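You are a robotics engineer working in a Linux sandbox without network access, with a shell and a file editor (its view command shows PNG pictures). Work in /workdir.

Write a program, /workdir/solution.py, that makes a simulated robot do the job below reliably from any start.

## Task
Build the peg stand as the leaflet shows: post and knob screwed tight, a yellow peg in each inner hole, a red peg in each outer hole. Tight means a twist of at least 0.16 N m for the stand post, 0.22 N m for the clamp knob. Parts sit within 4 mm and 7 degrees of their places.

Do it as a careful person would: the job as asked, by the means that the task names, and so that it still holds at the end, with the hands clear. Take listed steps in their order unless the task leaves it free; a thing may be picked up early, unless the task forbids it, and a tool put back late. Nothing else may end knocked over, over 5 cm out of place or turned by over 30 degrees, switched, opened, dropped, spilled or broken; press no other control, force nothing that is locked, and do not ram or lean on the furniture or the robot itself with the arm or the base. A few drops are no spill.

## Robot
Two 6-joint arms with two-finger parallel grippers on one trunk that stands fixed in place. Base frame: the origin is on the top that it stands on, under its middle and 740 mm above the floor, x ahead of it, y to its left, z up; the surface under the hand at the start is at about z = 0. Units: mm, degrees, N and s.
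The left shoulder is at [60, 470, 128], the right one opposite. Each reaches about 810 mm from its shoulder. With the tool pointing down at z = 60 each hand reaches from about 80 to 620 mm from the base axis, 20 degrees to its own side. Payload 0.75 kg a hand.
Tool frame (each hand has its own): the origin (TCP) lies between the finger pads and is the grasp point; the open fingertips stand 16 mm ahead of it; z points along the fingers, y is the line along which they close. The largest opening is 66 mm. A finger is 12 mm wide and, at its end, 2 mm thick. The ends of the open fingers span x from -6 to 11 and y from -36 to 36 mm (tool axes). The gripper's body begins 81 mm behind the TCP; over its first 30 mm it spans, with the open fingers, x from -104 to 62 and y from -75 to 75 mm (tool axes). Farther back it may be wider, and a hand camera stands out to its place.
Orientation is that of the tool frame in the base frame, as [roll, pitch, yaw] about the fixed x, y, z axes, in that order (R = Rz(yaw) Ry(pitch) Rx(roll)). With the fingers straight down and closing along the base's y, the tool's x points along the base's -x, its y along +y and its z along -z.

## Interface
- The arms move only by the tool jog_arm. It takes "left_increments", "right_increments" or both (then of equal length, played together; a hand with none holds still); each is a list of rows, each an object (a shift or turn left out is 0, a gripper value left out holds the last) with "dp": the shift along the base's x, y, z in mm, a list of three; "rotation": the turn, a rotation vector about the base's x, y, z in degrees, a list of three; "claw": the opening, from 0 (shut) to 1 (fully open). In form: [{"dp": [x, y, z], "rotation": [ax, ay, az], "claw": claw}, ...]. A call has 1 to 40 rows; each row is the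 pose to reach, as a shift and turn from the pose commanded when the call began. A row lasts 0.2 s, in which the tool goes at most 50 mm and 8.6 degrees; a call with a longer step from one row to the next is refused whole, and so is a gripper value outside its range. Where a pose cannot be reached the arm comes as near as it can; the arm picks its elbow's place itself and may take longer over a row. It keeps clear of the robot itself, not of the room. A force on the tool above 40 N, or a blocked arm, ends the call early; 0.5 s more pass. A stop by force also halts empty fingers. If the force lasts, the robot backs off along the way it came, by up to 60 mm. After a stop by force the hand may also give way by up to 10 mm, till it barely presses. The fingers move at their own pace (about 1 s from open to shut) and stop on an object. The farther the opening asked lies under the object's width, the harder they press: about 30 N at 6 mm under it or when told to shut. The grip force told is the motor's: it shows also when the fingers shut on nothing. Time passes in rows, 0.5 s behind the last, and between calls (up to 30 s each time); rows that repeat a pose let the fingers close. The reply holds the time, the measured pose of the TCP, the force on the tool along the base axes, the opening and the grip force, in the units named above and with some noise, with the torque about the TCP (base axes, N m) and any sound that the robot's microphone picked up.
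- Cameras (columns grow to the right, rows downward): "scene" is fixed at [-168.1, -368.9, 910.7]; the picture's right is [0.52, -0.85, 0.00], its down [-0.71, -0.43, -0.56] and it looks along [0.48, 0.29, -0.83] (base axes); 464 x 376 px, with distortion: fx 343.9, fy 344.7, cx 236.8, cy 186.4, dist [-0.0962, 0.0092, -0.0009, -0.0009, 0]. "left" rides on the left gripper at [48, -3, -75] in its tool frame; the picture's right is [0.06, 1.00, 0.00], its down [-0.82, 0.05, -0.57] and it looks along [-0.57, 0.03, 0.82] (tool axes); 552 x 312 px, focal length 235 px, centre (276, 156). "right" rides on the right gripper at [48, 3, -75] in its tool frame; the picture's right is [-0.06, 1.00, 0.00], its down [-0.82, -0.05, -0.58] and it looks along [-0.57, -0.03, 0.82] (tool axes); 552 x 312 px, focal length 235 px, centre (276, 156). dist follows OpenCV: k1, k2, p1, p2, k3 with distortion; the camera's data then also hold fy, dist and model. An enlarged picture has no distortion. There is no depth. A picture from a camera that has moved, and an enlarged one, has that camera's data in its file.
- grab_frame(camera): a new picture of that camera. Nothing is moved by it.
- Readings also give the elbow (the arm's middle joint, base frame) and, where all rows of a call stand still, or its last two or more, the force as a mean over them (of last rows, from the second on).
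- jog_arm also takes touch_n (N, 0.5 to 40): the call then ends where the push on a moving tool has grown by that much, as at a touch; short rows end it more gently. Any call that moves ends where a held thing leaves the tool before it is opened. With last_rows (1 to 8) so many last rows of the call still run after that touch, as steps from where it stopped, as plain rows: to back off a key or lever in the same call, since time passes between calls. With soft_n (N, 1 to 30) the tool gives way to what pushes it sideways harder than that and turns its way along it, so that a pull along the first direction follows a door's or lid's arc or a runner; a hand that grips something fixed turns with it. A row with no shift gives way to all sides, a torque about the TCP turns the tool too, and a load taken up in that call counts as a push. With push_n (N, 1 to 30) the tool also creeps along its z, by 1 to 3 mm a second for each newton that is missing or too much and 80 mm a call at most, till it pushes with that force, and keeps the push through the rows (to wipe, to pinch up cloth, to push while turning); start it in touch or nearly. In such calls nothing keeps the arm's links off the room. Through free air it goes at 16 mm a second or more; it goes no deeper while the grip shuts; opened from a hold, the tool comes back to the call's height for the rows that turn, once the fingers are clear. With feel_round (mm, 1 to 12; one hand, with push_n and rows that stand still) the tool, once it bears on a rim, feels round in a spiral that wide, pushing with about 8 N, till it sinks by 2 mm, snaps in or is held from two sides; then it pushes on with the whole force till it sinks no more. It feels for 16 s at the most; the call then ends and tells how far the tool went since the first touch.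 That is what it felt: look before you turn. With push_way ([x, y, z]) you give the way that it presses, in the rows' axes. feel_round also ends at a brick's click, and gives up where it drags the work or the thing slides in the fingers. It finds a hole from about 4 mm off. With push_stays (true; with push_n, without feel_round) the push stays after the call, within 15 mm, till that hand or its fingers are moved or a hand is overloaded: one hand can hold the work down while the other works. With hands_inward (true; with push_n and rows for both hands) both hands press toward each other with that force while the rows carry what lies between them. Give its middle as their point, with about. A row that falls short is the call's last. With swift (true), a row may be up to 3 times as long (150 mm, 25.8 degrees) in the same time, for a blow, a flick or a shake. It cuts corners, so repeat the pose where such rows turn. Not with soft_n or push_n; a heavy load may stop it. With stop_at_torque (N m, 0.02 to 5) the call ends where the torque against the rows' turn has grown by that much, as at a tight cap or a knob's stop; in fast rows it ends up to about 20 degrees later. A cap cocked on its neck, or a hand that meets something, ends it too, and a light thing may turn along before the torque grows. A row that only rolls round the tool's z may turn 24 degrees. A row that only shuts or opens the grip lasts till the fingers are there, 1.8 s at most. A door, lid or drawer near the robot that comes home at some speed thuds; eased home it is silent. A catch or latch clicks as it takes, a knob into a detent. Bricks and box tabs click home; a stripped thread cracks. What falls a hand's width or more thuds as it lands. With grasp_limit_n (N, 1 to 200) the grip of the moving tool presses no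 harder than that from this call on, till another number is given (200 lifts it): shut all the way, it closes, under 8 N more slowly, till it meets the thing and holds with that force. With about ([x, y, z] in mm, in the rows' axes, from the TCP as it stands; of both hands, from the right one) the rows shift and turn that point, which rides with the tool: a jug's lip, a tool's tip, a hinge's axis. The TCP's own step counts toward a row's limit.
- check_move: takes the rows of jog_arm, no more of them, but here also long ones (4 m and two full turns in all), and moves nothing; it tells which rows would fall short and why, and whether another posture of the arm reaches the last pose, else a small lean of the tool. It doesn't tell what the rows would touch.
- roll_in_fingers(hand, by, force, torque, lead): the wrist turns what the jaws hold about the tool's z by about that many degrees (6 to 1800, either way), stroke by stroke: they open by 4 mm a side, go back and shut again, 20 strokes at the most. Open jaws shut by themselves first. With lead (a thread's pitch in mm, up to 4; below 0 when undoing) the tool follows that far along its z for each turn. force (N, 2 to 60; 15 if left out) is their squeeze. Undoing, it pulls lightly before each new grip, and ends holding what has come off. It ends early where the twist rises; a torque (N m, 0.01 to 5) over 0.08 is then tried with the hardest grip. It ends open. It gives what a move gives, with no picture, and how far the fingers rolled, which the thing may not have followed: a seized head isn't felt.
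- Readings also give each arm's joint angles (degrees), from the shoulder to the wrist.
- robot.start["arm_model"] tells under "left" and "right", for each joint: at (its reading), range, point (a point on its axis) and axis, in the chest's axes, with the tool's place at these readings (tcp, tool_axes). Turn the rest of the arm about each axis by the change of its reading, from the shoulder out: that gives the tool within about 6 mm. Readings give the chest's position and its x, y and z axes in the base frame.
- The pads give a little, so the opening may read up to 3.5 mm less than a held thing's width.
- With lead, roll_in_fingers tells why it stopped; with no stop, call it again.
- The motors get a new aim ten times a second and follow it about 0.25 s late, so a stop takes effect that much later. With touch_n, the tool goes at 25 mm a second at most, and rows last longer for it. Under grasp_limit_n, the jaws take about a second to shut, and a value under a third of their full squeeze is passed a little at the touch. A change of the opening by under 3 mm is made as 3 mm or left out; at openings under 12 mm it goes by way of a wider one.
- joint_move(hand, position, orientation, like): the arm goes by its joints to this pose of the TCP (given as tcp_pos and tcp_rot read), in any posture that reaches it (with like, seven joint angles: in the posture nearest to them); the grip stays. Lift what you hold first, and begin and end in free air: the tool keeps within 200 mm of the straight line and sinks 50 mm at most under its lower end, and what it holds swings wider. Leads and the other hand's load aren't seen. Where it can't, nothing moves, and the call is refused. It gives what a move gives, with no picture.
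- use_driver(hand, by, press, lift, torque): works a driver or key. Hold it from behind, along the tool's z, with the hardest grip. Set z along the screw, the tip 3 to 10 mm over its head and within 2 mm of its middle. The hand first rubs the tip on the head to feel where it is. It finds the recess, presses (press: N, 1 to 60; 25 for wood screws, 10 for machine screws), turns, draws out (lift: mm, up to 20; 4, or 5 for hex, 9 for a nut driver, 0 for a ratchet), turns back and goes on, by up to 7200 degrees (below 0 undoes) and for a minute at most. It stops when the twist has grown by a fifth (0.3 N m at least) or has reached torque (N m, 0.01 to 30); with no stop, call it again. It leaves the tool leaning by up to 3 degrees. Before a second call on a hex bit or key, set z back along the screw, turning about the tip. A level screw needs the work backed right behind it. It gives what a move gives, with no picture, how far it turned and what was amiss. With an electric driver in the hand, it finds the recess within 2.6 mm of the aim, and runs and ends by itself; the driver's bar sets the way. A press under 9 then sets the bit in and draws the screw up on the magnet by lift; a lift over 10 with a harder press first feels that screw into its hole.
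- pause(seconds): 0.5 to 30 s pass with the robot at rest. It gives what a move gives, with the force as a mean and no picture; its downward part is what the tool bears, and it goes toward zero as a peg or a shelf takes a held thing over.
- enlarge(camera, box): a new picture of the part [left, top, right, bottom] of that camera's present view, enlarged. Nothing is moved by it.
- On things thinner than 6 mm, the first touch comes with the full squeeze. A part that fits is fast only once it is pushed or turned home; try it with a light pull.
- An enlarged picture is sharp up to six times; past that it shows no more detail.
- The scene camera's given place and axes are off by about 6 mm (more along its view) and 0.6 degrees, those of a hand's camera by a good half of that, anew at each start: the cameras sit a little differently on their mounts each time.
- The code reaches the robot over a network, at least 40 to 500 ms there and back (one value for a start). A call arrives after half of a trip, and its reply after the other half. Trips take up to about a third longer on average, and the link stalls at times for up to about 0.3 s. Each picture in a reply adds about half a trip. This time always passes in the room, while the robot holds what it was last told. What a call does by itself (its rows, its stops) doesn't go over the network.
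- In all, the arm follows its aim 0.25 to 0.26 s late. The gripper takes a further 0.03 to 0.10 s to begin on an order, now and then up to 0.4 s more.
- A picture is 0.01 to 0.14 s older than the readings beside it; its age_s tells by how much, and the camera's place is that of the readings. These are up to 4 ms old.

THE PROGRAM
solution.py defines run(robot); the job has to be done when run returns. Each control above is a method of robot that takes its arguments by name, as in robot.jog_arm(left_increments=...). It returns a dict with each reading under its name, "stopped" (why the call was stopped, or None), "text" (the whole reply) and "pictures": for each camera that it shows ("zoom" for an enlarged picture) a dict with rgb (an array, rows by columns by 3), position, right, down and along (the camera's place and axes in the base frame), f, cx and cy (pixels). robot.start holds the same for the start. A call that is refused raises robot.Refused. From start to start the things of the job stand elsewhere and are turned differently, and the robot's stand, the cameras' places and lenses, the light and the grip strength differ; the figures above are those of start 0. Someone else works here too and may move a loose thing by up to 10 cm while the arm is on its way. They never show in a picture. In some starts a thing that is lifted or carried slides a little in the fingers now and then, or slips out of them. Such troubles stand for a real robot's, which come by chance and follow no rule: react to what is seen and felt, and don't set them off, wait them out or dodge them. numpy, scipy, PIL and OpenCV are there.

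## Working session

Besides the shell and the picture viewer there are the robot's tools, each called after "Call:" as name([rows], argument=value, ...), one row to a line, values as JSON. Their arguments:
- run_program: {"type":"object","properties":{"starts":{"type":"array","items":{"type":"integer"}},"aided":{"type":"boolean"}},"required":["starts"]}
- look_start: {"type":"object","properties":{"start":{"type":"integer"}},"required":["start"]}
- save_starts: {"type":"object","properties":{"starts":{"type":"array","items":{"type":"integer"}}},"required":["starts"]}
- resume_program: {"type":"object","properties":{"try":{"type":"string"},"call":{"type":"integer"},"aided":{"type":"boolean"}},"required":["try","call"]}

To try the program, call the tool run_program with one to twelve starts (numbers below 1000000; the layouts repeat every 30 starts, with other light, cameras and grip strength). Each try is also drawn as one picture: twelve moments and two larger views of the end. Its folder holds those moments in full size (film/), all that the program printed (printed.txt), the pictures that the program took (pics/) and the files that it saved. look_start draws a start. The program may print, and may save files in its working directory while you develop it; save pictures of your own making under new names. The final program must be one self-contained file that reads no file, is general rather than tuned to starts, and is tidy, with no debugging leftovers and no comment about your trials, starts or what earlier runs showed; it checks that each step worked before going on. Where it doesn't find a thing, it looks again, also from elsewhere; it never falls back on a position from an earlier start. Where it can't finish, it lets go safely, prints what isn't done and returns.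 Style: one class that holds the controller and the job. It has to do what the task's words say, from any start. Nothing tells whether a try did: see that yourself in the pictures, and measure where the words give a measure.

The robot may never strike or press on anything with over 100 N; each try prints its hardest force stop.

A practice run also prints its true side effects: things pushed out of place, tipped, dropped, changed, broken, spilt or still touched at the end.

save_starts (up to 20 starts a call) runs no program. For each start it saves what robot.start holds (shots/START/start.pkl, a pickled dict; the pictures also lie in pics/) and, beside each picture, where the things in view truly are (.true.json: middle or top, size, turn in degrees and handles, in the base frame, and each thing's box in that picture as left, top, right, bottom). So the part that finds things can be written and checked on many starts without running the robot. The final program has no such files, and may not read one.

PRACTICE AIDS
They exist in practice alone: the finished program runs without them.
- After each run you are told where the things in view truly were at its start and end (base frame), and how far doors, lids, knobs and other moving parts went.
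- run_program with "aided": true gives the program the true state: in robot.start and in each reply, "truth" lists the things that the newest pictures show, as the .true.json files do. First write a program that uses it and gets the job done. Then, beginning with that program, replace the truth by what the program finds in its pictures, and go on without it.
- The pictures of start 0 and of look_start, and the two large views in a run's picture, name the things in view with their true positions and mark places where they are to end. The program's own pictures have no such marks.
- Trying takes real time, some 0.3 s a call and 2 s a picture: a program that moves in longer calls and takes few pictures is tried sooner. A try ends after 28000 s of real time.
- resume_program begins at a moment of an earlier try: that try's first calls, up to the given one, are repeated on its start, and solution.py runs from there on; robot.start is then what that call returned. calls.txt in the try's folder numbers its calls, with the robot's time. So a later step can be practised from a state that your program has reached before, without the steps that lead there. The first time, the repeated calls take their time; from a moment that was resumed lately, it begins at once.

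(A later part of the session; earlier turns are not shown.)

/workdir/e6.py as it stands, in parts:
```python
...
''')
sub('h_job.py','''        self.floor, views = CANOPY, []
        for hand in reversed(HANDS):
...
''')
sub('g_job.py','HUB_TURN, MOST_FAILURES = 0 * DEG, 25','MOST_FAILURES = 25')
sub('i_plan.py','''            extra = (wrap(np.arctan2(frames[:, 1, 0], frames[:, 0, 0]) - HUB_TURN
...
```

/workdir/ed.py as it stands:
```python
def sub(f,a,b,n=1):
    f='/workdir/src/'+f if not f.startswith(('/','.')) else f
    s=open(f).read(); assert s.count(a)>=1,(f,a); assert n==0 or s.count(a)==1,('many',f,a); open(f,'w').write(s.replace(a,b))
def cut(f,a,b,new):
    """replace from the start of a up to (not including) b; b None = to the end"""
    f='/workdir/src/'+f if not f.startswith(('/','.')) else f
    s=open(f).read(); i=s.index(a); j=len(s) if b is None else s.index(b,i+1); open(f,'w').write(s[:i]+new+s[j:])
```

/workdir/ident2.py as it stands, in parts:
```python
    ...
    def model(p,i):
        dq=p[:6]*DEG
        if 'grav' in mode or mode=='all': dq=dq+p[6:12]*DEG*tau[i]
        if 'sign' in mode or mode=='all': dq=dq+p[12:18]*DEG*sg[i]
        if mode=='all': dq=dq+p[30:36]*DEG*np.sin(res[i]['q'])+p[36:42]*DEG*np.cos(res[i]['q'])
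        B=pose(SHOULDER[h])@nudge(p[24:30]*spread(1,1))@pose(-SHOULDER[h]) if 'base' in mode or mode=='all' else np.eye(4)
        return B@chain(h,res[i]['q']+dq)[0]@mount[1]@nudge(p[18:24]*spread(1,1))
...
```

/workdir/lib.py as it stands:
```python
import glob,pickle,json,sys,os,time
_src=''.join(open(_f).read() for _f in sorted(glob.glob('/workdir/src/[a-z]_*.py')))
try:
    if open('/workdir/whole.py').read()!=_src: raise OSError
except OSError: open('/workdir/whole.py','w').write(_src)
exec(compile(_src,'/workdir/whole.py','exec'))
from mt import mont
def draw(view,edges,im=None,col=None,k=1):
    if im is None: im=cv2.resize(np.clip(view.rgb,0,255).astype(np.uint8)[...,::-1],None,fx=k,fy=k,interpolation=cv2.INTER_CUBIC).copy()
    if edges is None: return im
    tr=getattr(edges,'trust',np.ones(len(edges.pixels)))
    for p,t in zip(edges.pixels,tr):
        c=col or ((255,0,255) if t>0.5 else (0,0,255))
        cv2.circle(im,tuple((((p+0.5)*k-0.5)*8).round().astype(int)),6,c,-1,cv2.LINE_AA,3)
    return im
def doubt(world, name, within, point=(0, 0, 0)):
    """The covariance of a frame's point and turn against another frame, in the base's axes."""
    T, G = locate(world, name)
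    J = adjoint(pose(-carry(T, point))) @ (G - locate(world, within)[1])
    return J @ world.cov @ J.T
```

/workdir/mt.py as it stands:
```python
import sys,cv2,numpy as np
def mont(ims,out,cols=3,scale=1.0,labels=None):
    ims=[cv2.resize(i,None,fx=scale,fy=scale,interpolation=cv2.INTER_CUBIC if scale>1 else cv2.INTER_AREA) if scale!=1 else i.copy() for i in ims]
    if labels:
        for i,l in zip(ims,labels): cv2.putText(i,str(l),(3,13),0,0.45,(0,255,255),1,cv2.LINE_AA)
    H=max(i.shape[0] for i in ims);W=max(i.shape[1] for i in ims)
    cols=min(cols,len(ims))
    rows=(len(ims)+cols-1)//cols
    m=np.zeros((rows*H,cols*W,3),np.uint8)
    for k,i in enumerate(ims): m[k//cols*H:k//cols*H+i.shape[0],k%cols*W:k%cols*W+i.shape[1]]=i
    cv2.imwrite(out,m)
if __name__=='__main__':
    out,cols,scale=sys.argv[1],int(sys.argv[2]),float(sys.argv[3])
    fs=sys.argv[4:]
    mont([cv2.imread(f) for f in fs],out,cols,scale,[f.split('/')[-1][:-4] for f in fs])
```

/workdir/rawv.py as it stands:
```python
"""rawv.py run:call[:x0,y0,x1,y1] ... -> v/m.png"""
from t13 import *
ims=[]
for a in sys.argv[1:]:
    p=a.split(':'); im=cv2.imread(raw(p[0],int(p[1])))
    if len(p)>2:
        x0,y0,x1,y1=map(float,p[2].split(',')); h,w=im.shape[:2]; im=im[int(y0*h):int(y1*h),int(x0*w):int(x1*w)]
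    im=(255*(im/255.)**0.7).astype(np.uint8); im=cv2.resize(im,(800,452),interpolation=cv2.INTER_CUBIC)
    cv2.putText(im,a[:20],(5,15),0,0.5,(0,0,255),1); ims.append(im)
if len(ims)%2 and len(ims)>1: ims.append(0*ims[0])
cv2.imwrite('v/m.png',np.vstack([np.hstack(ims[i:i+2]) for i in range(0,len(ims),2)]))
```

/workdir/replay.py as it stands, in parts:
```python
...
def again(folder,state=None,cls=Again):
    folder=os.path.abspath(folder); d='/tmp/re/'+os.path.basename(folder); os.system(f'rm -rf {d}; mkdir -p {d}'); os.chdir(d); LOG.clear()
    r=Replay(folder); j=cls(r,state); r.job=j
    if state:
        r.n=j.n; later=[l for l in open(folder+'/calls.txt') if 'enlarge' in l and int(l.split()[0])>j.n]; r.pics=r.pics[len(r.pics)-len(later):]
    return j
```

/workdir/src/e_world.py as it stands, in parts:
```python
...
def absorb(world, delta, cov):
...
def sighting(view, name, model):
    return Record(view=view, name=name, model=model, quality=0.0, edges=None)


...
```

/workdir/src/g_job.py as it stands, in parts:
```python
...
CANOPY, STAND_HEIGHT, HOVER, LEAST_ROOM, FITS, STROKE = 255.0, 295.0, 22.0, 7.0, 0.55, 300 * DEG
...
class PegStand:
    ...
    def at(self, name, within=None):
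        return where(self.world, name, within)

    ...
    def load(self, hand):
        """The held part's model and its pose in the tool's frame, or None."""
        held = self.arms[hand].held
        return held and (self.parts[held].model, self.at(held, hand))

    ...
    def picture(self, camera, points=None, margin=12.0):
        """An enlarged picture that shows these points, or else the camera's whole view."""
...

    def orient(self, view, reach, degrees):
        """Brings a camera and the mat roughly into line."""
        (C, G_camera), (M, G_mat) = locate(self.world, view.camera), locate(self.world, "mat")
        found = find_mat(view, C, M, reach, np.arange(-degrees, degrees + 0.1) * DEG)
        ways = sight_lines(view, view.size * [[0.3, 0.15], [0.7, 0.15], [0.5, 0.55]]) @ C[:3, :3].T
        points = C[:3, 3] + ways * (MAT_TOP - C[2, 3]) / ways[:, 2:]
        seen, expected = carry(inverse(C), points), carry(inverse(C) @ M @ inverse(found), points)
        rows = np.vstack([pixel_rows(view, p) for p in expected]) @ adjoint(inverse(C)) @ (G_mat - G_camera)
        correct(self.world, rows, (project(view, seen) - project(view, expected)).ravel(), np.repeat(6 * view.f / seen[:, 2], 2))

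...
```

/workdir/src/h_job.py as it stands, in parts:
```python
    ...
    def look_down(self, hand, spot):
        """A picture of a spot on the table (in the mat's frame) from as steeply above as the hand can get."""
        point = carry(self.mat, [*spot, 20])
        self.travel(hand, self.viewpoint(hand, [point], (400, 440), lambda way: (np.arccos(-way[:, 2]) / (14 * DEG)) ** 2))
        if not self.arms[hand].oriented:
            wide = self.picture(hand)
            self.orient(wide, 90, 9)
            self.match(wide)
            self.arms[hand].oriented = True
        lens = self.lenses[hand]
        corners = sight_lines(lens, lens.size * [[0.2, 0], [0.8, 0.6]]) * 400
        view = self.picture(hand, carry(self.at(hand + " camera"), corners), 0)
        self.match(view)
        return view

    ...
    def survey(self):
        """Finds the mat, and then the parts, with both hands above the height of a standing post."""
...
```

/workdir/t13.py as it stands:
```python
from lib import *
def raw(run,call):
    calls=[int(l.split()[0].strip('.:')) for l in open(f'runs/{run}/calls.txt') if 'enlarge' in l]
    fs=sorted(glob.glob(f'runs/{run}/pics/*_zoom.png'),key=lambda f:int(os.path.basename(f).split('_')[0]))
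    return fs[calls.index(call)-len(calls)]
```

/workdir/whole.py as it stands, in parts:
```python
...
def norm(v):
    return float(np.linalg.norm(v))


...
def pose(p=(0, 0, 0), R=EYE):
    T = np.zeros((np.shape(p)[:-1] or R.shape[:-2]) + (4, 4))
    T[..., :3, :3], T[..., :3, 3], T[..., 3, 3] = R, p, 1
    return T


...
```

```bash
cd /workdir && sed -n 40,60p replay.py; cat > e7.py <<'E'
from ed import *
sub('g_job.py','''    def orient(self, view, reach, degrees):
''','''    def see_fingers(self, view):
        """Finds roughly how a hand's camera sits on its mount from where the fingers show, and tells whether they fit."""
        camera, view.screens, marks = self.world.nodes[view.camera], view.robot, {}
        mount = camera.T
        for shift in itertools.product((0, -5, 5), (0, -5, 5), (0, -8, 8, -16, 16)):
            camera.T = mount @ pose(shift)
            sights = [sighting(view, view.hand + " fingers", tip) for tip in self.arms[view.hand].model.tips]
            fit(self.world, sights)
            marks[shift] = np.mean([sight.quality for sight in sights]) - norm(shift) / 300
        camera.T = mount @ pose(max(marks, key=marks.get))
        return max(marks.values()) > FITS + 0.15

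    def orient(self, view, reach, degrees):
''')
sub('h_job.py','''            self.orient(wide, 90, 9)
            self.match(wide)
            self.arms[hand].oriented = True
''','''            self.arms[hand].oriented = self.see_fingers(wide)
            self.orient(wide, 90, 9)
            self.match(wide)
''')
E
python e7.py; cat > t40.py <<'E'
from replay import *
class A(Again):
    def see_fingers(s,v):
        T=s.world.nodes[v.camera].T; t=time.process_time(); r=super().see_fingers(v); print(' ',v.hand,r,(inverse(T)@s.world.nodes[v.camera].T)[:3,3],'cpu %.1f'%(time.process_time()-t),end=''); return r
    def recognise(s,*a): pass
    def seek(s,*a): pass
    def match(s,v,*a):
        r=super().match(v,*a)
        if v.hand: s.qs.append(int(100*r[v.hand+' fingers']))
        return r
for f in sys.argv[1:]:
    os.chdir('/workdir'); j=again('runs/'+f,cls=A); j.qs=[]; print(f,end='')
    j.survey(); print(j.qs,*[(j.at(h+' camera',h+' fingers')-j.arms[h].mount)[:3,3] for h in HANDS])
E
export OMP_NUM_THREADS=1; python t40.py 043_start94 043_start90 041_start85 041_start109
```

```text
    folder=os.path.abspath(folder); d='/tmp/re/'+os.path.basename(folder); os.system(f'rm -rf {d}; mkdir -p {d}'); os.chdir(d); LOG.clear()
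    r=Replay(folder); j=cls(r,state); r.job=j
    if state:
        r.n=j.n; later=[l for l in open(folder+'/calls.txt') if 'enlarge' in l and int(l.split()[0])>j.n]; r.pics=r.pics[len(r.pics)-len(later):]
    return jTraceback (most recent call last):
  File "/workdir/t40.py", line 12, in <module>
    os.chdir('/workdir'); j=again('runs/'+f,cls=A); j.qs=[]; print(f,end='')
                            ~~~~~^^^^^^^^^^^^^^^^^
  File "/workdir/replay.py", line 41, in again
    r=Replay(folder); j=cls(r,state); r.job=j
  File "/workdir/replay.py", line 17, in __init__
    s.start=pickle.load(open(f if os.path.exists(f) else f'/workdir/shots/{st}/start.pkl','rb'))
                        ~~~~^^^^^^^^^^^^^^^^^^^^^^^^^^^^^^^^^^^^^^^^^^^^^^^^^^^^^^^^^^^^^^^^^^^
FileNotFoundError: [Errno 2] No such file or directory: '/workdir/shots/94/start.pkl'
```

Call:
save_starts(starts=[94,90,85,109,118,91,102,101,106,93,95,96,97,119,103,139,116,98,105,137])

```text
shots/94: start.pkl, pics/000_scene.true.json, pics/000_right.true.json, pics/000_left.true.json
shots/90: start.pkl, pics/000_scene.true.json, pics/000_right.true.json, pics/000_left.true.json
shots/85: start.pkl, pics/000_scene.true.json, pics/000_right.true.json, pics/000_left.true.json
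shots/109: start.pkl, pics/000_scene.true.json, pics/000_right.true.json, pics/000_left.true.json
shots/118: start.pkl, pics/000_scene.true.json, pics/000_right.true.json, pics/000_left.true.json
shots/91: start.pkl, pics/000_scene.true.json, pics/000_right.true.json, pics/000_left.true.json
shots/102: start.pkl, pics/000_scene.true.json, pics/000_right.true.json, pics/000_left.true.json
shots/101: start.pkl, pics/000_scene.true.json, pics/000_right.true.json, pics/000_left.true.json
shots/106: start.pkl, pics/000_scene.true.json, pics/000_right.true.json, pics/000_left.true.json
shots/93: start.pkl, pics/000_scene.true.json, pics/000_right.true.json, pics/000_left.true.json
shots/95: start.pkl, pics/000_scene.true.json, pics/000_right.true.json, pics/000_left.true.json
shots/96: start.pkl, pics/000_scene.true.json, pics/000_right.true.json, pics/000_left.true.json
shots/97: start.pkl, pics/000_scene.true.json, pics/000_right.true.json, pics/000_left.true.json
shots/119: start.pkl, pics/000_scene.true.json, pics/000_right.true.json, pics/000_left.true.json
shots/103: start.pkl, pics/000_scene.true.json, pics/000_right.true.json, pics/000_left.true.json
shots/139: start.pkl, pics/000_scene.true.json, pics/000_right.true.json, pics/000_left.true.json
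shots/116: start.pkl, pics/000_scene.true.json, pics/000_right.true.json, pics/000_left.true.json
shots/98: start.pkl, pics/000_scene.true.json, pics/000_right.true.json, pics/000_left.true.json
shots/105: start.pkl, pics/000_scene.true.json, pics/000_right.true.json, pics/000_left.true.json
shots/137: start.pkl, pics/000_scene.true.json, pics/000_right.true.json, pics/000_left.true.json
```

```bash
cd /workdir && export OMP_NUM_THREADS=1; python t40.py 043_start94 043_start90 041_start85 041_start109 2>&1 | tail; cat > t41.py <<'E'
from devjob import *
class R:
    class Refused(Exception): pass
    def __init__(s,st): s.start=st
    def enlarge(s,camera,box):
        p=dict(s.start['pictures'][camera]); return {'pictures':{'zoom':p}}
rows=[]
for d in sorted(glob.glob('shots/*'),key=lambda d:int(d[6:])):
    j=PegStand(R(pickle.load(open(d+'/start.pkl','rb')))); out=[]
    for h in HANDS:
        v=j.picture(h); T=j.world.nodes[v.camera].T; ok=j.see_fingers(v); sh=(inverse(T)@j.world.nodes[v.camera].T)[:3,3]
        ss=[sighting(v,h+' fingers',t) for t in j.arms[h].model.tips]; de,cov,su=fit(j.world,ss); absorb(j.world,de,cov)
        e=(inverse(j.arms[h].mount)@j.at(h+' camera',h+' fingers'))[:3,3]; q=np.mean([s.quality for s in ss]); rows.append([*e,q])
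        if norm(sh)>0 or q<0.8: print(d,h,ok,sh,e,'%.2f'%q)
rows=np.array(rows); print(len(rows),rows.mean(0),rows.std(0),rows.min(0),rows.max(0))
E
python t41.py
```

```text
043_start94  right True [ 0. -0.  0.] cpu 2.0  left True [0. 0. 0.] cpu 1.8[57, 53, 50, 49, 48, 83, 85, 86, 88, 81] [ 1.4 -0.7 -3.6] [-5.3 -0.9  6.2]
043_start90  right True [ 0. -0.  0.] cpu 1.9  left True [-0.  0.  0.] cpu 2.0[75, 80, 85, 87, 85, 83, 83, 86, 87, 85] [ 2.3  3.6 -6.5] [ 2.9 -1.2 -8. ]
041_start85  right True [0. 0. 0.] cpu 2.0  left True [-0.  0. -0.] cpu 2.0[84, 87, 84, 87, 87, 84, 86, 87, 86, 87] [-0.2 -3.2  3.1] [-5.2  1.   8.2]
041_start109  right True [-0.  0. -0.] cpu 2.0  left True [0. 0. 0.] cpu 1.9[74, 83, 83, 86, 83, 85, 87, 87, 87, 86] [-7.3 -0.9  3.9] [-1.8 -0.3  0. ]
shots/0 left True [-0. -0.  0.] [ 2.6 -0.4 -5. ] 0.82
shots/0 right True [ 0.  0. -0.] [ 2.9 -2.2  2.3] 0.86
shots/1 left True [ 0. -0.  0.] [ 2.5 -2.2  1.5] 0.85
shots/1 right True [ 0. -0.  0.] [ 5.  -1.1 -5.8] 0.86
shots/2 left True [-0.  0.  0.] [0.5 0.4 3.6] 0.83
shots/2 right True [-0.  0.  0.] [ 0.9 -2.9  3.8] 0.85
shots/3 left True [ 0. -0.  0.] [ 1.3  0.2 -2.6] 0.86
shots/3 right True [ 0.  0. -0.] [ 2.5 -0.1  1. ] 0.87
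shots/4 left True [-0.  0.  0.] [-0.4  0.5  3.2] 0.86
shots/4 right True [-0. -0.  0.] [-3.7 -0.   6.9] 0.87
shots/5 left True [-0. -0.  0.] [ 0.9 -0.2 -1.1] 0.86
shots/5 right True [-0. -0.  0.] [-1.5 -0.5 10.7] 0.86
shots/6 left True [-0. -0.  0.] [-0.5 -1.9 -5.5] 0.87
shots/6 right True [ 0. -0.  0.] [ 0.8 -0.7  7.5] 0.87
shots/7 left True [-0.  0.  0.] [ 0.9 -0.3  1.8] 0.86
shots/7 right True [0. 0. 0.] [-0.7 -0.1  3.2] 0.87
shots/8 left True [ 0. -0.  0.] [ 0.9 -0.2 -4. ] 0.86
shots/8 right True [ 0. -0.  0.] [ 0.3  2.4 11. ] 0.88
shots/9 left True [ 0. -0.  0.] [-2.9 -1.7 -0.9] 0.85
shots/9 right True [ 0. -0.  0.] [-1.6  2.2 -0.2] 0.86
shots/10 left True [-0.  0.  0.] [0.  0.2 2.6] 0.87
shots/10 right True [-0. -0.  0.] [2.6 4.6 3.8] 0.86
shots/11 left True [ 0. -0.  0.] [ 1.4 -1.   4. ] 0.85
shots/11 right True [-0.  0. -0.] [ 0.8 -1.1 10. ] 0.87
shots/12 left True [-0. -0.  0.] [0.4 0.3 3.7] 0.86
shots/12 right True [0. 0. 0.] [ 1.5 -1.  -4.7] 0.86
shots/13 left True [-0.  0.  0.] [ 1.3 -1.5  3.8] 0.85
shots/13 right True [-0. -0.  0.] [-1.9 -0.5  5.7] 0.86
shots/14 left True [-0.  0.  0.] [-1.7  1.9 -4.2] 0.85
shots/14 right True [ 0. -0. -0.] [ 2.9 -1.9  1.8] 0.84
shots/15 left True [ 0. -0.  0.] [-1.3  1.   5.8] 0.87
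shots/15 right True [-0.  0.  0.] [ 0.5 -2.8  0.3] 0.86
shots/16 left True [ 0. -0.  0.] [ 5.7 -2.5  2.4] 0.87
shots/16 right True [-0.  0.  0.] [ 5.2  2.3 -1.5] 0.87
shots/17 left True [0. 0. 0.] [ -0.8  -0.4 -10.6] 0.86
shots/17 right True [-0. -0.  0.] [-1.5  1.2  3.3] 0.85
shots/18 left True [-0. -0.  0.] [ 1.9 -1.5 -1.5] 0.86
shots/18 right True [ 0.  0. -0.] [-0.9 -5.6  2. ] 0.86
shots/19 left True [ 0. -0.  0.] [ 2.3 -0.7 -2.2] 0.84
shots/19 right True [0. 0. 0.] [-1.5 -0.8  2.6] 0.84
shots/20 left True [ 0. -0.  0.] [-0.1 -1.7 -1.6] 0.84
shots/20 right True [ 0. -0.  0.] [-1.7 -4.  -1.6] 0.85
shots/21 left True [ 0. -0.  0.] [-0.9 -2.2  1.3] 0.86
shots/21 right True [-0.  0. -0.] [ 3.1 -4.   2.8] 0.87
shots/22 left True [-0.  0.  0.] [-1.2 -1.7  4.4] 0.86
shots/22 right True [ 0. -0.  0.] [ 4.2 -1.   3.6] 0.87
shots/23 left True [-0. -0.  0.] [ 0.2 -1.  -2.7] 0.87
shots/23 right True [-0. -0.  0.] [-3.1 -2.9 -2.1] 0.87
shots/24 left True [0. 0. 0.] [ 2.3  0.3 -0. ] 0.85
shots/24 right True [-0. -0. -0.] [-0.3 -0.2  1.3] 0.86
shots/25 left True [ 0. -0.  0.] [1.2 3.4 4.2] 0.87
shots/25 right True [0. 0. 0.] [0.2 1.4 2. ] 0.88
shots/26 left True [ 0. -0.  0.] [-1.9  1.5 -0.9] 0.82
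shots/26 right True [ 0. -0.  0.] [1.  1.1 1.4] 0.86
shots/27 left True [-0.  0.  0.] [-3.1  0.4 -4.3] 0.85
shots/27 right True [-0.  0.  0.] [ 1.  -0.8  9.8] 0.88
shots/28 left True [-0. -0.  0.] [ 2.   0.1 -5.4] 0.86
shots/28 right True [-0. -0.  0.] [-1.9  0.6  3.5] 0.87
shots/29 left True [0. 0. 0.] [ 1.6 -1.1  3.2] 0.84
shots/29 right True [0. 0. 0.] [-3.3  0.8  9. ] 0.86
shots/31 left True [-0.  0.  0.] [ 1.8 -0.1 -2.6] 0.86
shots/31 right True [0. 0. 0.] [-2.  -1.3  8.1] 0.87
shots/32 left True [-0. -0.  0.] [-1.3 -2.3 -3.2] 0.85
shots/32 right True [ 0. -0.  0.] [0.4 1.2 1.6] 0.85
shots/33 left True [ 0. -0.  0.] [ 0.6  1.3 -0.1] 0.85
shots/33 right True [-0. -0.  0.] [ 1.2  3.3 -0.2] 0.88
shots/36 left True [ 0. -0.  0.] [3.3 1.  5.4] 0.87
shots/36 right True [ 0. -0.  0.] [-3.1 -0.7 -0.9] 0.86
shots/39 left True [ 0. -0.  0.] [-1.2  3.9 -1.7] 0.86
shots/39 right True [0. 0. 0.] [-0.5  2.6  0.9] 0.86
shots/40 left True [ 0. -0.  0.] [ 4.2  2.6 -2.5] 0.86
shots/40 right True [ 0. -0.  0.] [2.5 0.9 5.1] 0.87
shots/41 left True [-0.  0.  0.] [ 2.6 -3.3 -1.2] 0.86
shots/41 right True [-0. -0.  0.] [-1.  -0.1 -4.2] 0.86
shots/48 left True [ 0. -0.  0.] [ 0.3 -2.2  9.7] 0.84
shots/48 right True [-0. -0.  0.] [-0.7  2.9 -0.6] 0.87
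shots/50 left True [-0.  0.  0.] [ 1.3 -0.9  0.1] 0.82
shots/50 right True [-0.  0. -0.] [ 1.7 -1.9  1.3] 0.86
shots/51 left True [-0.  0.  0.] [ 1.  -0.6 -0.7] 0.87
shots/51 right True [-0.  0.  0.] [-2.   1.7  0.7] 0.87
shots/52 left True [-0. -0.  0.] [-0.2 -3.5 -4. ] 0.86
shots/52 right True [ 0. -0.  0.] [1.1 0.3 6.3] 0.85
shots/54 left True [ 0. -0.  0.] [2.2 0.3 2.3] 0.85
shots/54 right True [-0.  0.  0.] [ 3.4 -2.7 -4.3] 0.86
shots/60 left True [-0.  0.  0.] [ 4.4 -0.8  2.3] 0.86
shots/60 right True [-0. -0.  0.] [ 4.  -0.3  5. ] 0.87
shots/61 left True [-0.  0. -0.] [ 3.2 -0.6 -0.7] 0.85
shots/61 right True [-0.  0.  0.] [ 3.5 -0.4  2.6] 0.85
shots/64 left True [-0.  0. -0.] [ 0.7 -3.5 -6.7] 0.86
shots/64 right True [-0. -0.  0.] [-1.2 -1.6 -2.4] 0.88
shots/68 left True [-0. -0.  0.] [ 0.3 -2.5  4.3] 0.87
shots/68 right True [-0. -0.  0.] [ 1.4 -0.8  4.6] 0.86
shots/72 left True [ 0. -0.  0.] [ 1.7  3.5 -2.4] 0.86
shots/72 right True [-0.  0.  0.] [ 5.3  0.8 11.6] 0.87
shots/73 left True [0. 0. 0.] [ 2.1 -1.7 -1.3] 0.85
shots/73 right True [0. 0. 0.] [-3.6  0.6  1.8] 0.86
shots/77 left True [-0.  0.  0.] [0.4 4.6 2.4] 0.87
shots/77 right True [0. 0. 0.] [-2.3  0.2 -2. ] 0.85
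shots/82 left True [ 0. -0.  0.] [ 2.9 -2.3 -7.4] 0.85
shots/82 right True [-0. -0.  0.] [ 1.5 -0.8  1.5] 0.86
shots/85 left True [-0.  0. -0.] [-3.2 -1.8  2.5] 0.85
shots/85 right True [0. 0. 0.] [ 1.5 -0.7  9.7] 0.87
shots/90 left True [-0.  0.  0.] [ 3.7  1.7 -6.2] 0.86
shots/90 right True [ 0. -0.  0.] [-1.1  1.8 -7.8] 0.86
shots/91 left True [-0.  0.  0.] [-4.  -1.8  0.3] 0.84
shots/91 right True [-0. -0.  0.] [ 1.4 -3.3  0.5] 0.86
shots/93 left True [ 0. -0.  0.] [ 1.4  1.2 -4. ] 0.85
shots/93 right True [0. 0. 0.] [ 1.7 -0.   2.3] 0.87
shots/94 left True [0. 0. 0.] [-0.5  0.7 -3.6] 0.86
shots/94 right True [ 0. -0.  0.] [-0.4  7.   2.3] 0.86
shots/95 left True [ 0. -0.  0.] [ 3.9 -0.9  2.9] 0.86
shots/95 right True [-0. -0.  0.] [-0.8 -1.6 -0.3] 0.86
shots/96 left True [ 0.  0. -0.] [2.4 1.  6.1] 0.86
shots/96 right True [-0. -0.  0.] [-0.9  2.9  5.1] 0.87
shots/97 left True [-0.  0.  0.] [ 0.9 -2.6  2.6] 0.86
shots/98 left True [0. 0. 0.] [-1.   0.8 -7.8] 0.87
shots/98 right True [ 0. -0.  0.] [ -0.9  -2.7 -12.5] 0.85
shots/101 left True [ 0.  0. -0.] [ 0.  -0.   1.9] 0.84
shots/101 right True [0. 0. 0.] [ 1.8  0.6 -3.7] 0.85
shots/102 left True [-0.  0.  0.] [-0.8  0.6 -5.5] 0.83
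shots/102 right True [0. 0. 0.] [-0.1 -0.  -0.8] 0.86
shots/103 left True [-0. -0.  0.] [-0.7  0.5 -3.5] 0.85
shots/103 right True [-0. -0.  0.] [ 0.7 -0.6  9. ] 0.87
shots/105 left True [ 0. -0.  0.] [ 1.9  0.8 -6.7] 0.85
shots/105 right True [-0.  0.  0.] [-1.2 -0.8  3.8] 0.86
shots/106 left True [0. 0. 0.] [ 1.6 -1.9  6.9] 0.87
shots/106 right True [-0. -0.  0.] [-1.4  0.6 -1.7] 0.87
shots/109 left True [0. 0. 0.] [-1.1  3.6  7.4] 0.87
shots/109 right True [-0.  0. -0.] [0.1 1.2 1.5] 0.85
shots/116 left True [ 0. -0.  0.] [-0.1  0.7 -0.3] 0.85
shots/116 right True [ 0.  0. -0.] [-3.8  0.1  2.5] 0.87
shots/118 left True [-0.  0.  0.] [3.  0.  2.3] 0.86
shots/118 right True [ 0. -0.  0.] [ 3.4 -0.6 -1.6] 0.87
shots/119 left True [-0.  0.  0.] [ 1.  -0.4 -3.4] 0.81
shots/119 right True [0. 0. 0.] [-1.5  1.4  1.5] 0.84
shots/137 left True [0. 0. 0.] [-3.1  3.   4.3] 0.84
shots/137 right True [0. 0. 0.] [-1.5 -0.9  5.5] 0.85
shots/139 left True [-0. -0.  0.] [ 5.4 -3.1 -2.5] 0.84
shots/139 right True [0. 0. 0.] [ 0.3 -2.4  0.6] 0.86
140 [ 0.5 -0.2  0.9  0.9] [2.1 1.9 4.5 0. ] [ -4.   -5.6 -12.5   0.8] [ 5.7  7.  11.6  0.9]
```

```bash
cd /workdir && cat > e8.py <<'E'
from ed import *
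cut('g_job.py','    def see_fingers(','    def orient(','''    def see_fingers(self, view):
        """Finds how a hand's camera sits on its mount from where the fingers show, and tells whether they fit."""
        view.screens = view.robot
        sights = [sighting(view, view.hand + " fingers", tip) for tip in self.arms[view.hand].model.tips]
        delta, cov, _ = fit(self.world, sights)
        fitting = min(sight.quality for sight in sights) > FITS + 0.15
        if fitting:
            absorb(self.world, delta, cov)
        return fitting

''')
E
cat ed.py | tail -8; python e8.py; grep -n "def orient" src/g_job.py; export OMP_NUM_THREADS=1; python t40.py 043_start94 043_start90 041_start85 041_start109 2>&1 | tail -4; python mt.py v/m.png 3 0.9 runs/043_start118/o/{0282,0284,0289,0295,0297,0310}.jpg
```

```text
def sub(f,a,b,n=1):
    f='/workdir/src/'+f if not f.startswith(('/','.')) else f
    s=open(f).read(); assert s.count(a)>=1,(f,a); assert n==0 or s.count(a)==1,('many',f,a); open(f,'w').write(s.replace(a,b))
def cut(f,a,b,new):
    """replace from the start of a up to (not including) b; b None = to the end"""
    f='/workdir/src/'+f if not f.startswith(('/','.')) else f
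    s=open(f).read(); i=s.index(a); j=len(s) if b is None else s.index(b,i+1); open(f,'w').write(s[:i]+new+s[j:])
275:    def orient(self, view, reach, degrees):
043_start94  right True [-0.3  6.5  1.7] cpu 0.0  left True [-0.5  0.7 -3.5] cpu 0.0[88, 88, 85, 88, 85, 84, 84, 86, 87, 81] [ 1.4 -0.6 -3.5] [-7.2 -0.5 -2.6]
043_start90  right True [-1.1  2.1 -8. ] cpu 0.0  left True [ 3.6  1.8 -6.2] cpu 0.0[74, 80, 85, 87, 85, 82, 83, 85, 87, 85] [ 2.3  3.7 -6.5] [ 2.9 -1.3 -8. ]
041_start85  right True [ 1.3 -0.7  9.6] cpu 0.0  left True [-3.2 -1.6  2.7] cpu 0.0[84, 88, 83, 87, 87, 85, 86, 86, 85, 88] [-0.2 -3.2  3.2] [-5.2  1.   8.2]
041_start109  right True [-0.1  1.2  1.1] cpu 0.0  left True [-1.4  3.2  7. ] cpu 0.0[74, 84, 84, 86, 83, 85, 86, 87, 87, 86] [-7.3 -1.   3.9] [-1.8 -0.4  0.1]
```

View /workdir/v/m.png

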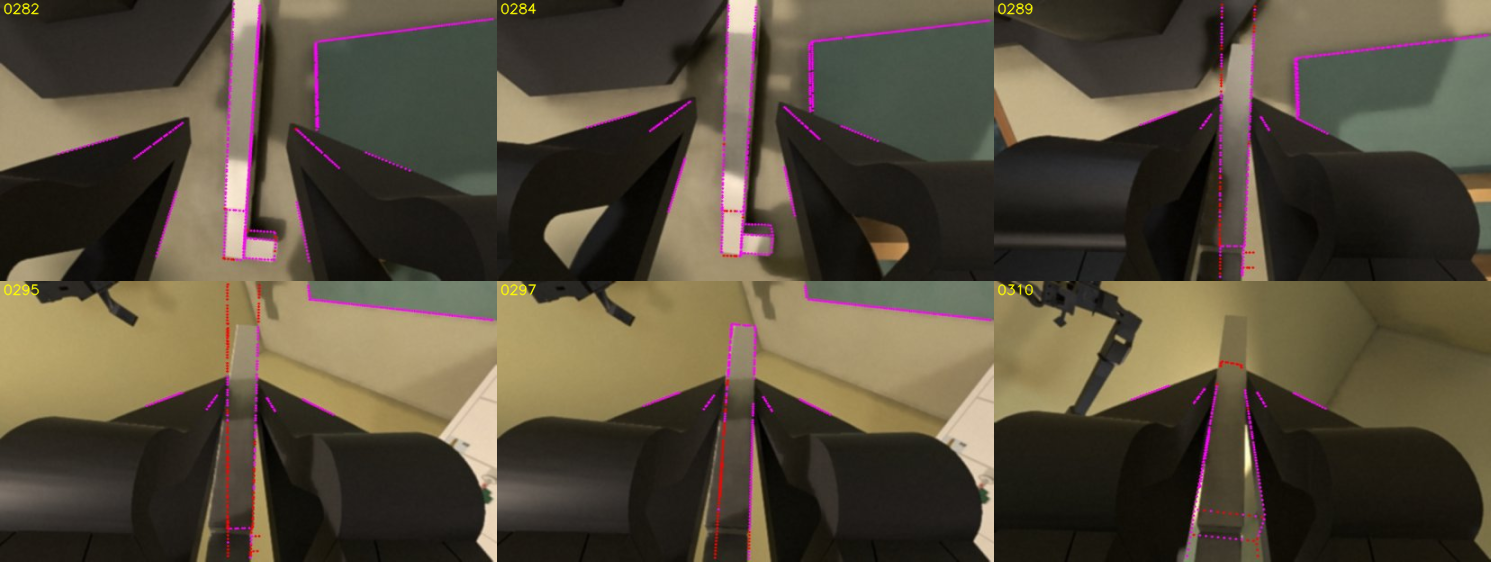

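```bash
cd /workdir && grep "see l" runs/043_start118/log.txt | head -6 | cut -c1-60; grep -n "" runs/042_start118/calls.txt | sed -n '270,310p' | grep enlarge | cut -d: -f2 | tr '\n' ';'; python rawv.py 043_start118:22 043_start118:289
```

```text
[16 26s]   see l f235 chi 11 foot:85 leftF:88 leftF:83 mat [
[17 26s]   see l f392 chi 5 foot:87 leftF:88 leftF:84 mat [8
[19 29s]   see l f392 chi 2 foot:80 leftF:88 leftF:88 mat [8
[21 32s]   see l f392 chi 1 foot:73 leftF:85 leftF:88 mat [8
[23 35s]   see l f392 chi 5 foot:68 leftF:85 leftF:88 mat [8
[51 89s]   see l f487 chi 11 foot:80 post:70 hub:82 knob:88 
273 453.8 s enlarge;274 454.1 s enlarge;283 470.3 s enlarge;286 476.9 s enlarge;288 478.9 s enlarge;295 491.4 s enlarge;296 491.8 s enlarge;306 514.1 s enlarge;Traceback (most recent call last):
  File "/workdir/rawv.py", line 5, in <module>
    p=a.split(':'); im=cv2.imread(raw(p[0],int(p[1])))
                                  ~~~^^^^^^^^^^^^^^^^
  File "/workdir/t13.py", line 5, in raw
    return fs[calls.index(call)-len(calls)]
              ~~~~~~~~~~~^^^^^^
ValueError: 22 is not in list
```

View /workdir/v/m.png

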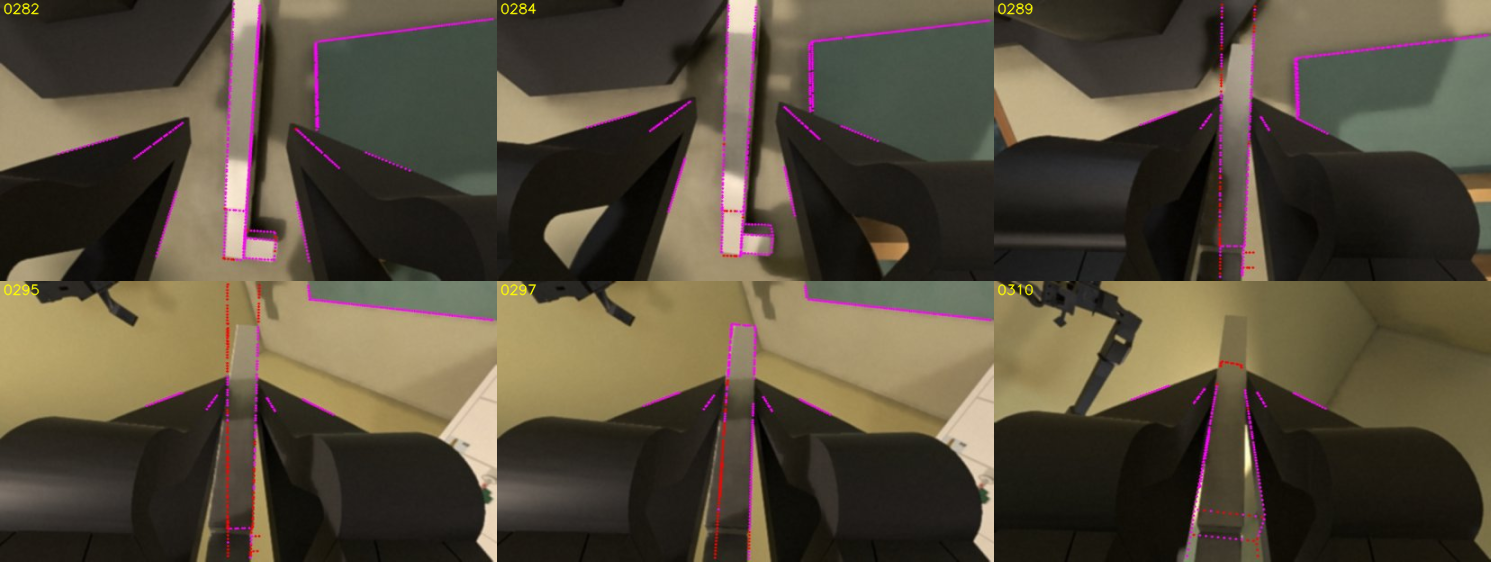

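```bash
cd /workdir && ls && wc -l src/*.py && cp solution_042.py solution.py && cat ed.py && cat mk && cat sm
```

```text
__pycache__
an1.py
an2.py
an3.py
cl.py
dev.py
devjob.py
e1.py
e2.py
e3.py
e4.py
e5.py
e6.py
e7.py
e8.py
ed.py
exp1.py
fing.py
geom.py
id1.py
id2.py
ident.pkl
ident.py
ident2.py
ident3.py
lay.py
lay2.py
lg
lib.py
mk
mock.py
mont.py
mt.py
obs2.pkl
ortho.py
pics
rawv.py
replay.py
rp.py
runs
shapefit.py
shots
sm
solution.py
solution_042.py
src
src_bak1
src_bak2
src_bak3
src_bak4
src_bak5
src_bak6
src_bak7
start0
t1.py
t10.py
t11.py
t12.py
t13.py
t14.py
t15.py
t16.py
t17.py
t18.py
t19.py
t2.py
t20.py
t21.py
t22.py
t23.py
t24.py
t25.py
t26.py
t27.py
t28.py
t29.py
t3.py
t30.py
t31.py
t32.py
t33.py
t34.py
t35.py
t36.py
t37.py
t38.py
t39.py
t4.py
t40.py
t41.py
t5.py
t6.py
t7.py
t8.py
t9.py
v
whole.py
   127 src/a_geo.py
   191 src/b_shape.py
   145 src/c_vision.py
   153 src/d_kin.py
   180 src/e_world.py
   177 src/f_find.py
    95 src/f_grasp.py
   344 src/g_job.py
    87 src/h_job.py
   163 src/i_plan.py
   302 src/j_hand.py
   330 src/k_stand.py
  2294 total
def sub(f,a,b,n=1):
    f='/workdir/src/'+f if not f.startswith(('/','.')) else f
    s=open(f).read(); assert s.count(a)>=1,(f,a); assert n==0 or s.count(a)==1,('many',f,a); open(f,'w').write(s.replace(a,b))
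def cut(f,a,b,new):
    """replace from the start of a up to (not including) b; b None = to the end"""
    f='/workdir/src/'+f if not f.startswith(('/','.')) else f
    s=open(f).read(); i=s.index(a); j=len(s) if b is None else s.index(b,i+1); open(f,'w').write(s[:i]+new+s[j:])
#!/bin/bash
# mk [state] [fails] [stop_at]
cat > /workdir/solution.py <<E
import sys; sys.path.insert(0,'/workdir')
import devjob, lib
def run(robot):
    lib.STOP_FAILS=${2:-4}; lib.STOP_AT=${3:-None}
    devjob.go(robot, state=$( [ -n "$1" ] && echo "'/workdir/runs/$1.pkl'" || echo None))
E
#!/bin/bash
# one-line summary of each try of a run
for d in /workdir/runs/$1_*; do echo "== $(basename $d): $(grep -E 'STEP|TROUBLE|CRASH|PUT DOWN' $d/log.txt | sed -E "s/^\[([0-9]+) [0-9]+s\] /\1:/; s/STEP //; s/fit_part \('(.)[a-z]*',\)/\U\1/; s/slide_stand.*/slide/; s/screw .*/screw/; s/PUT DOWN.*/down/; s/seek \('([a-z0-9 ]*).*/seek \1/; s/TROUBLE (.*) \[.*'([a-z_]*)'\]/!!\1@\2/" | tr '\n' ' ')"; done
```

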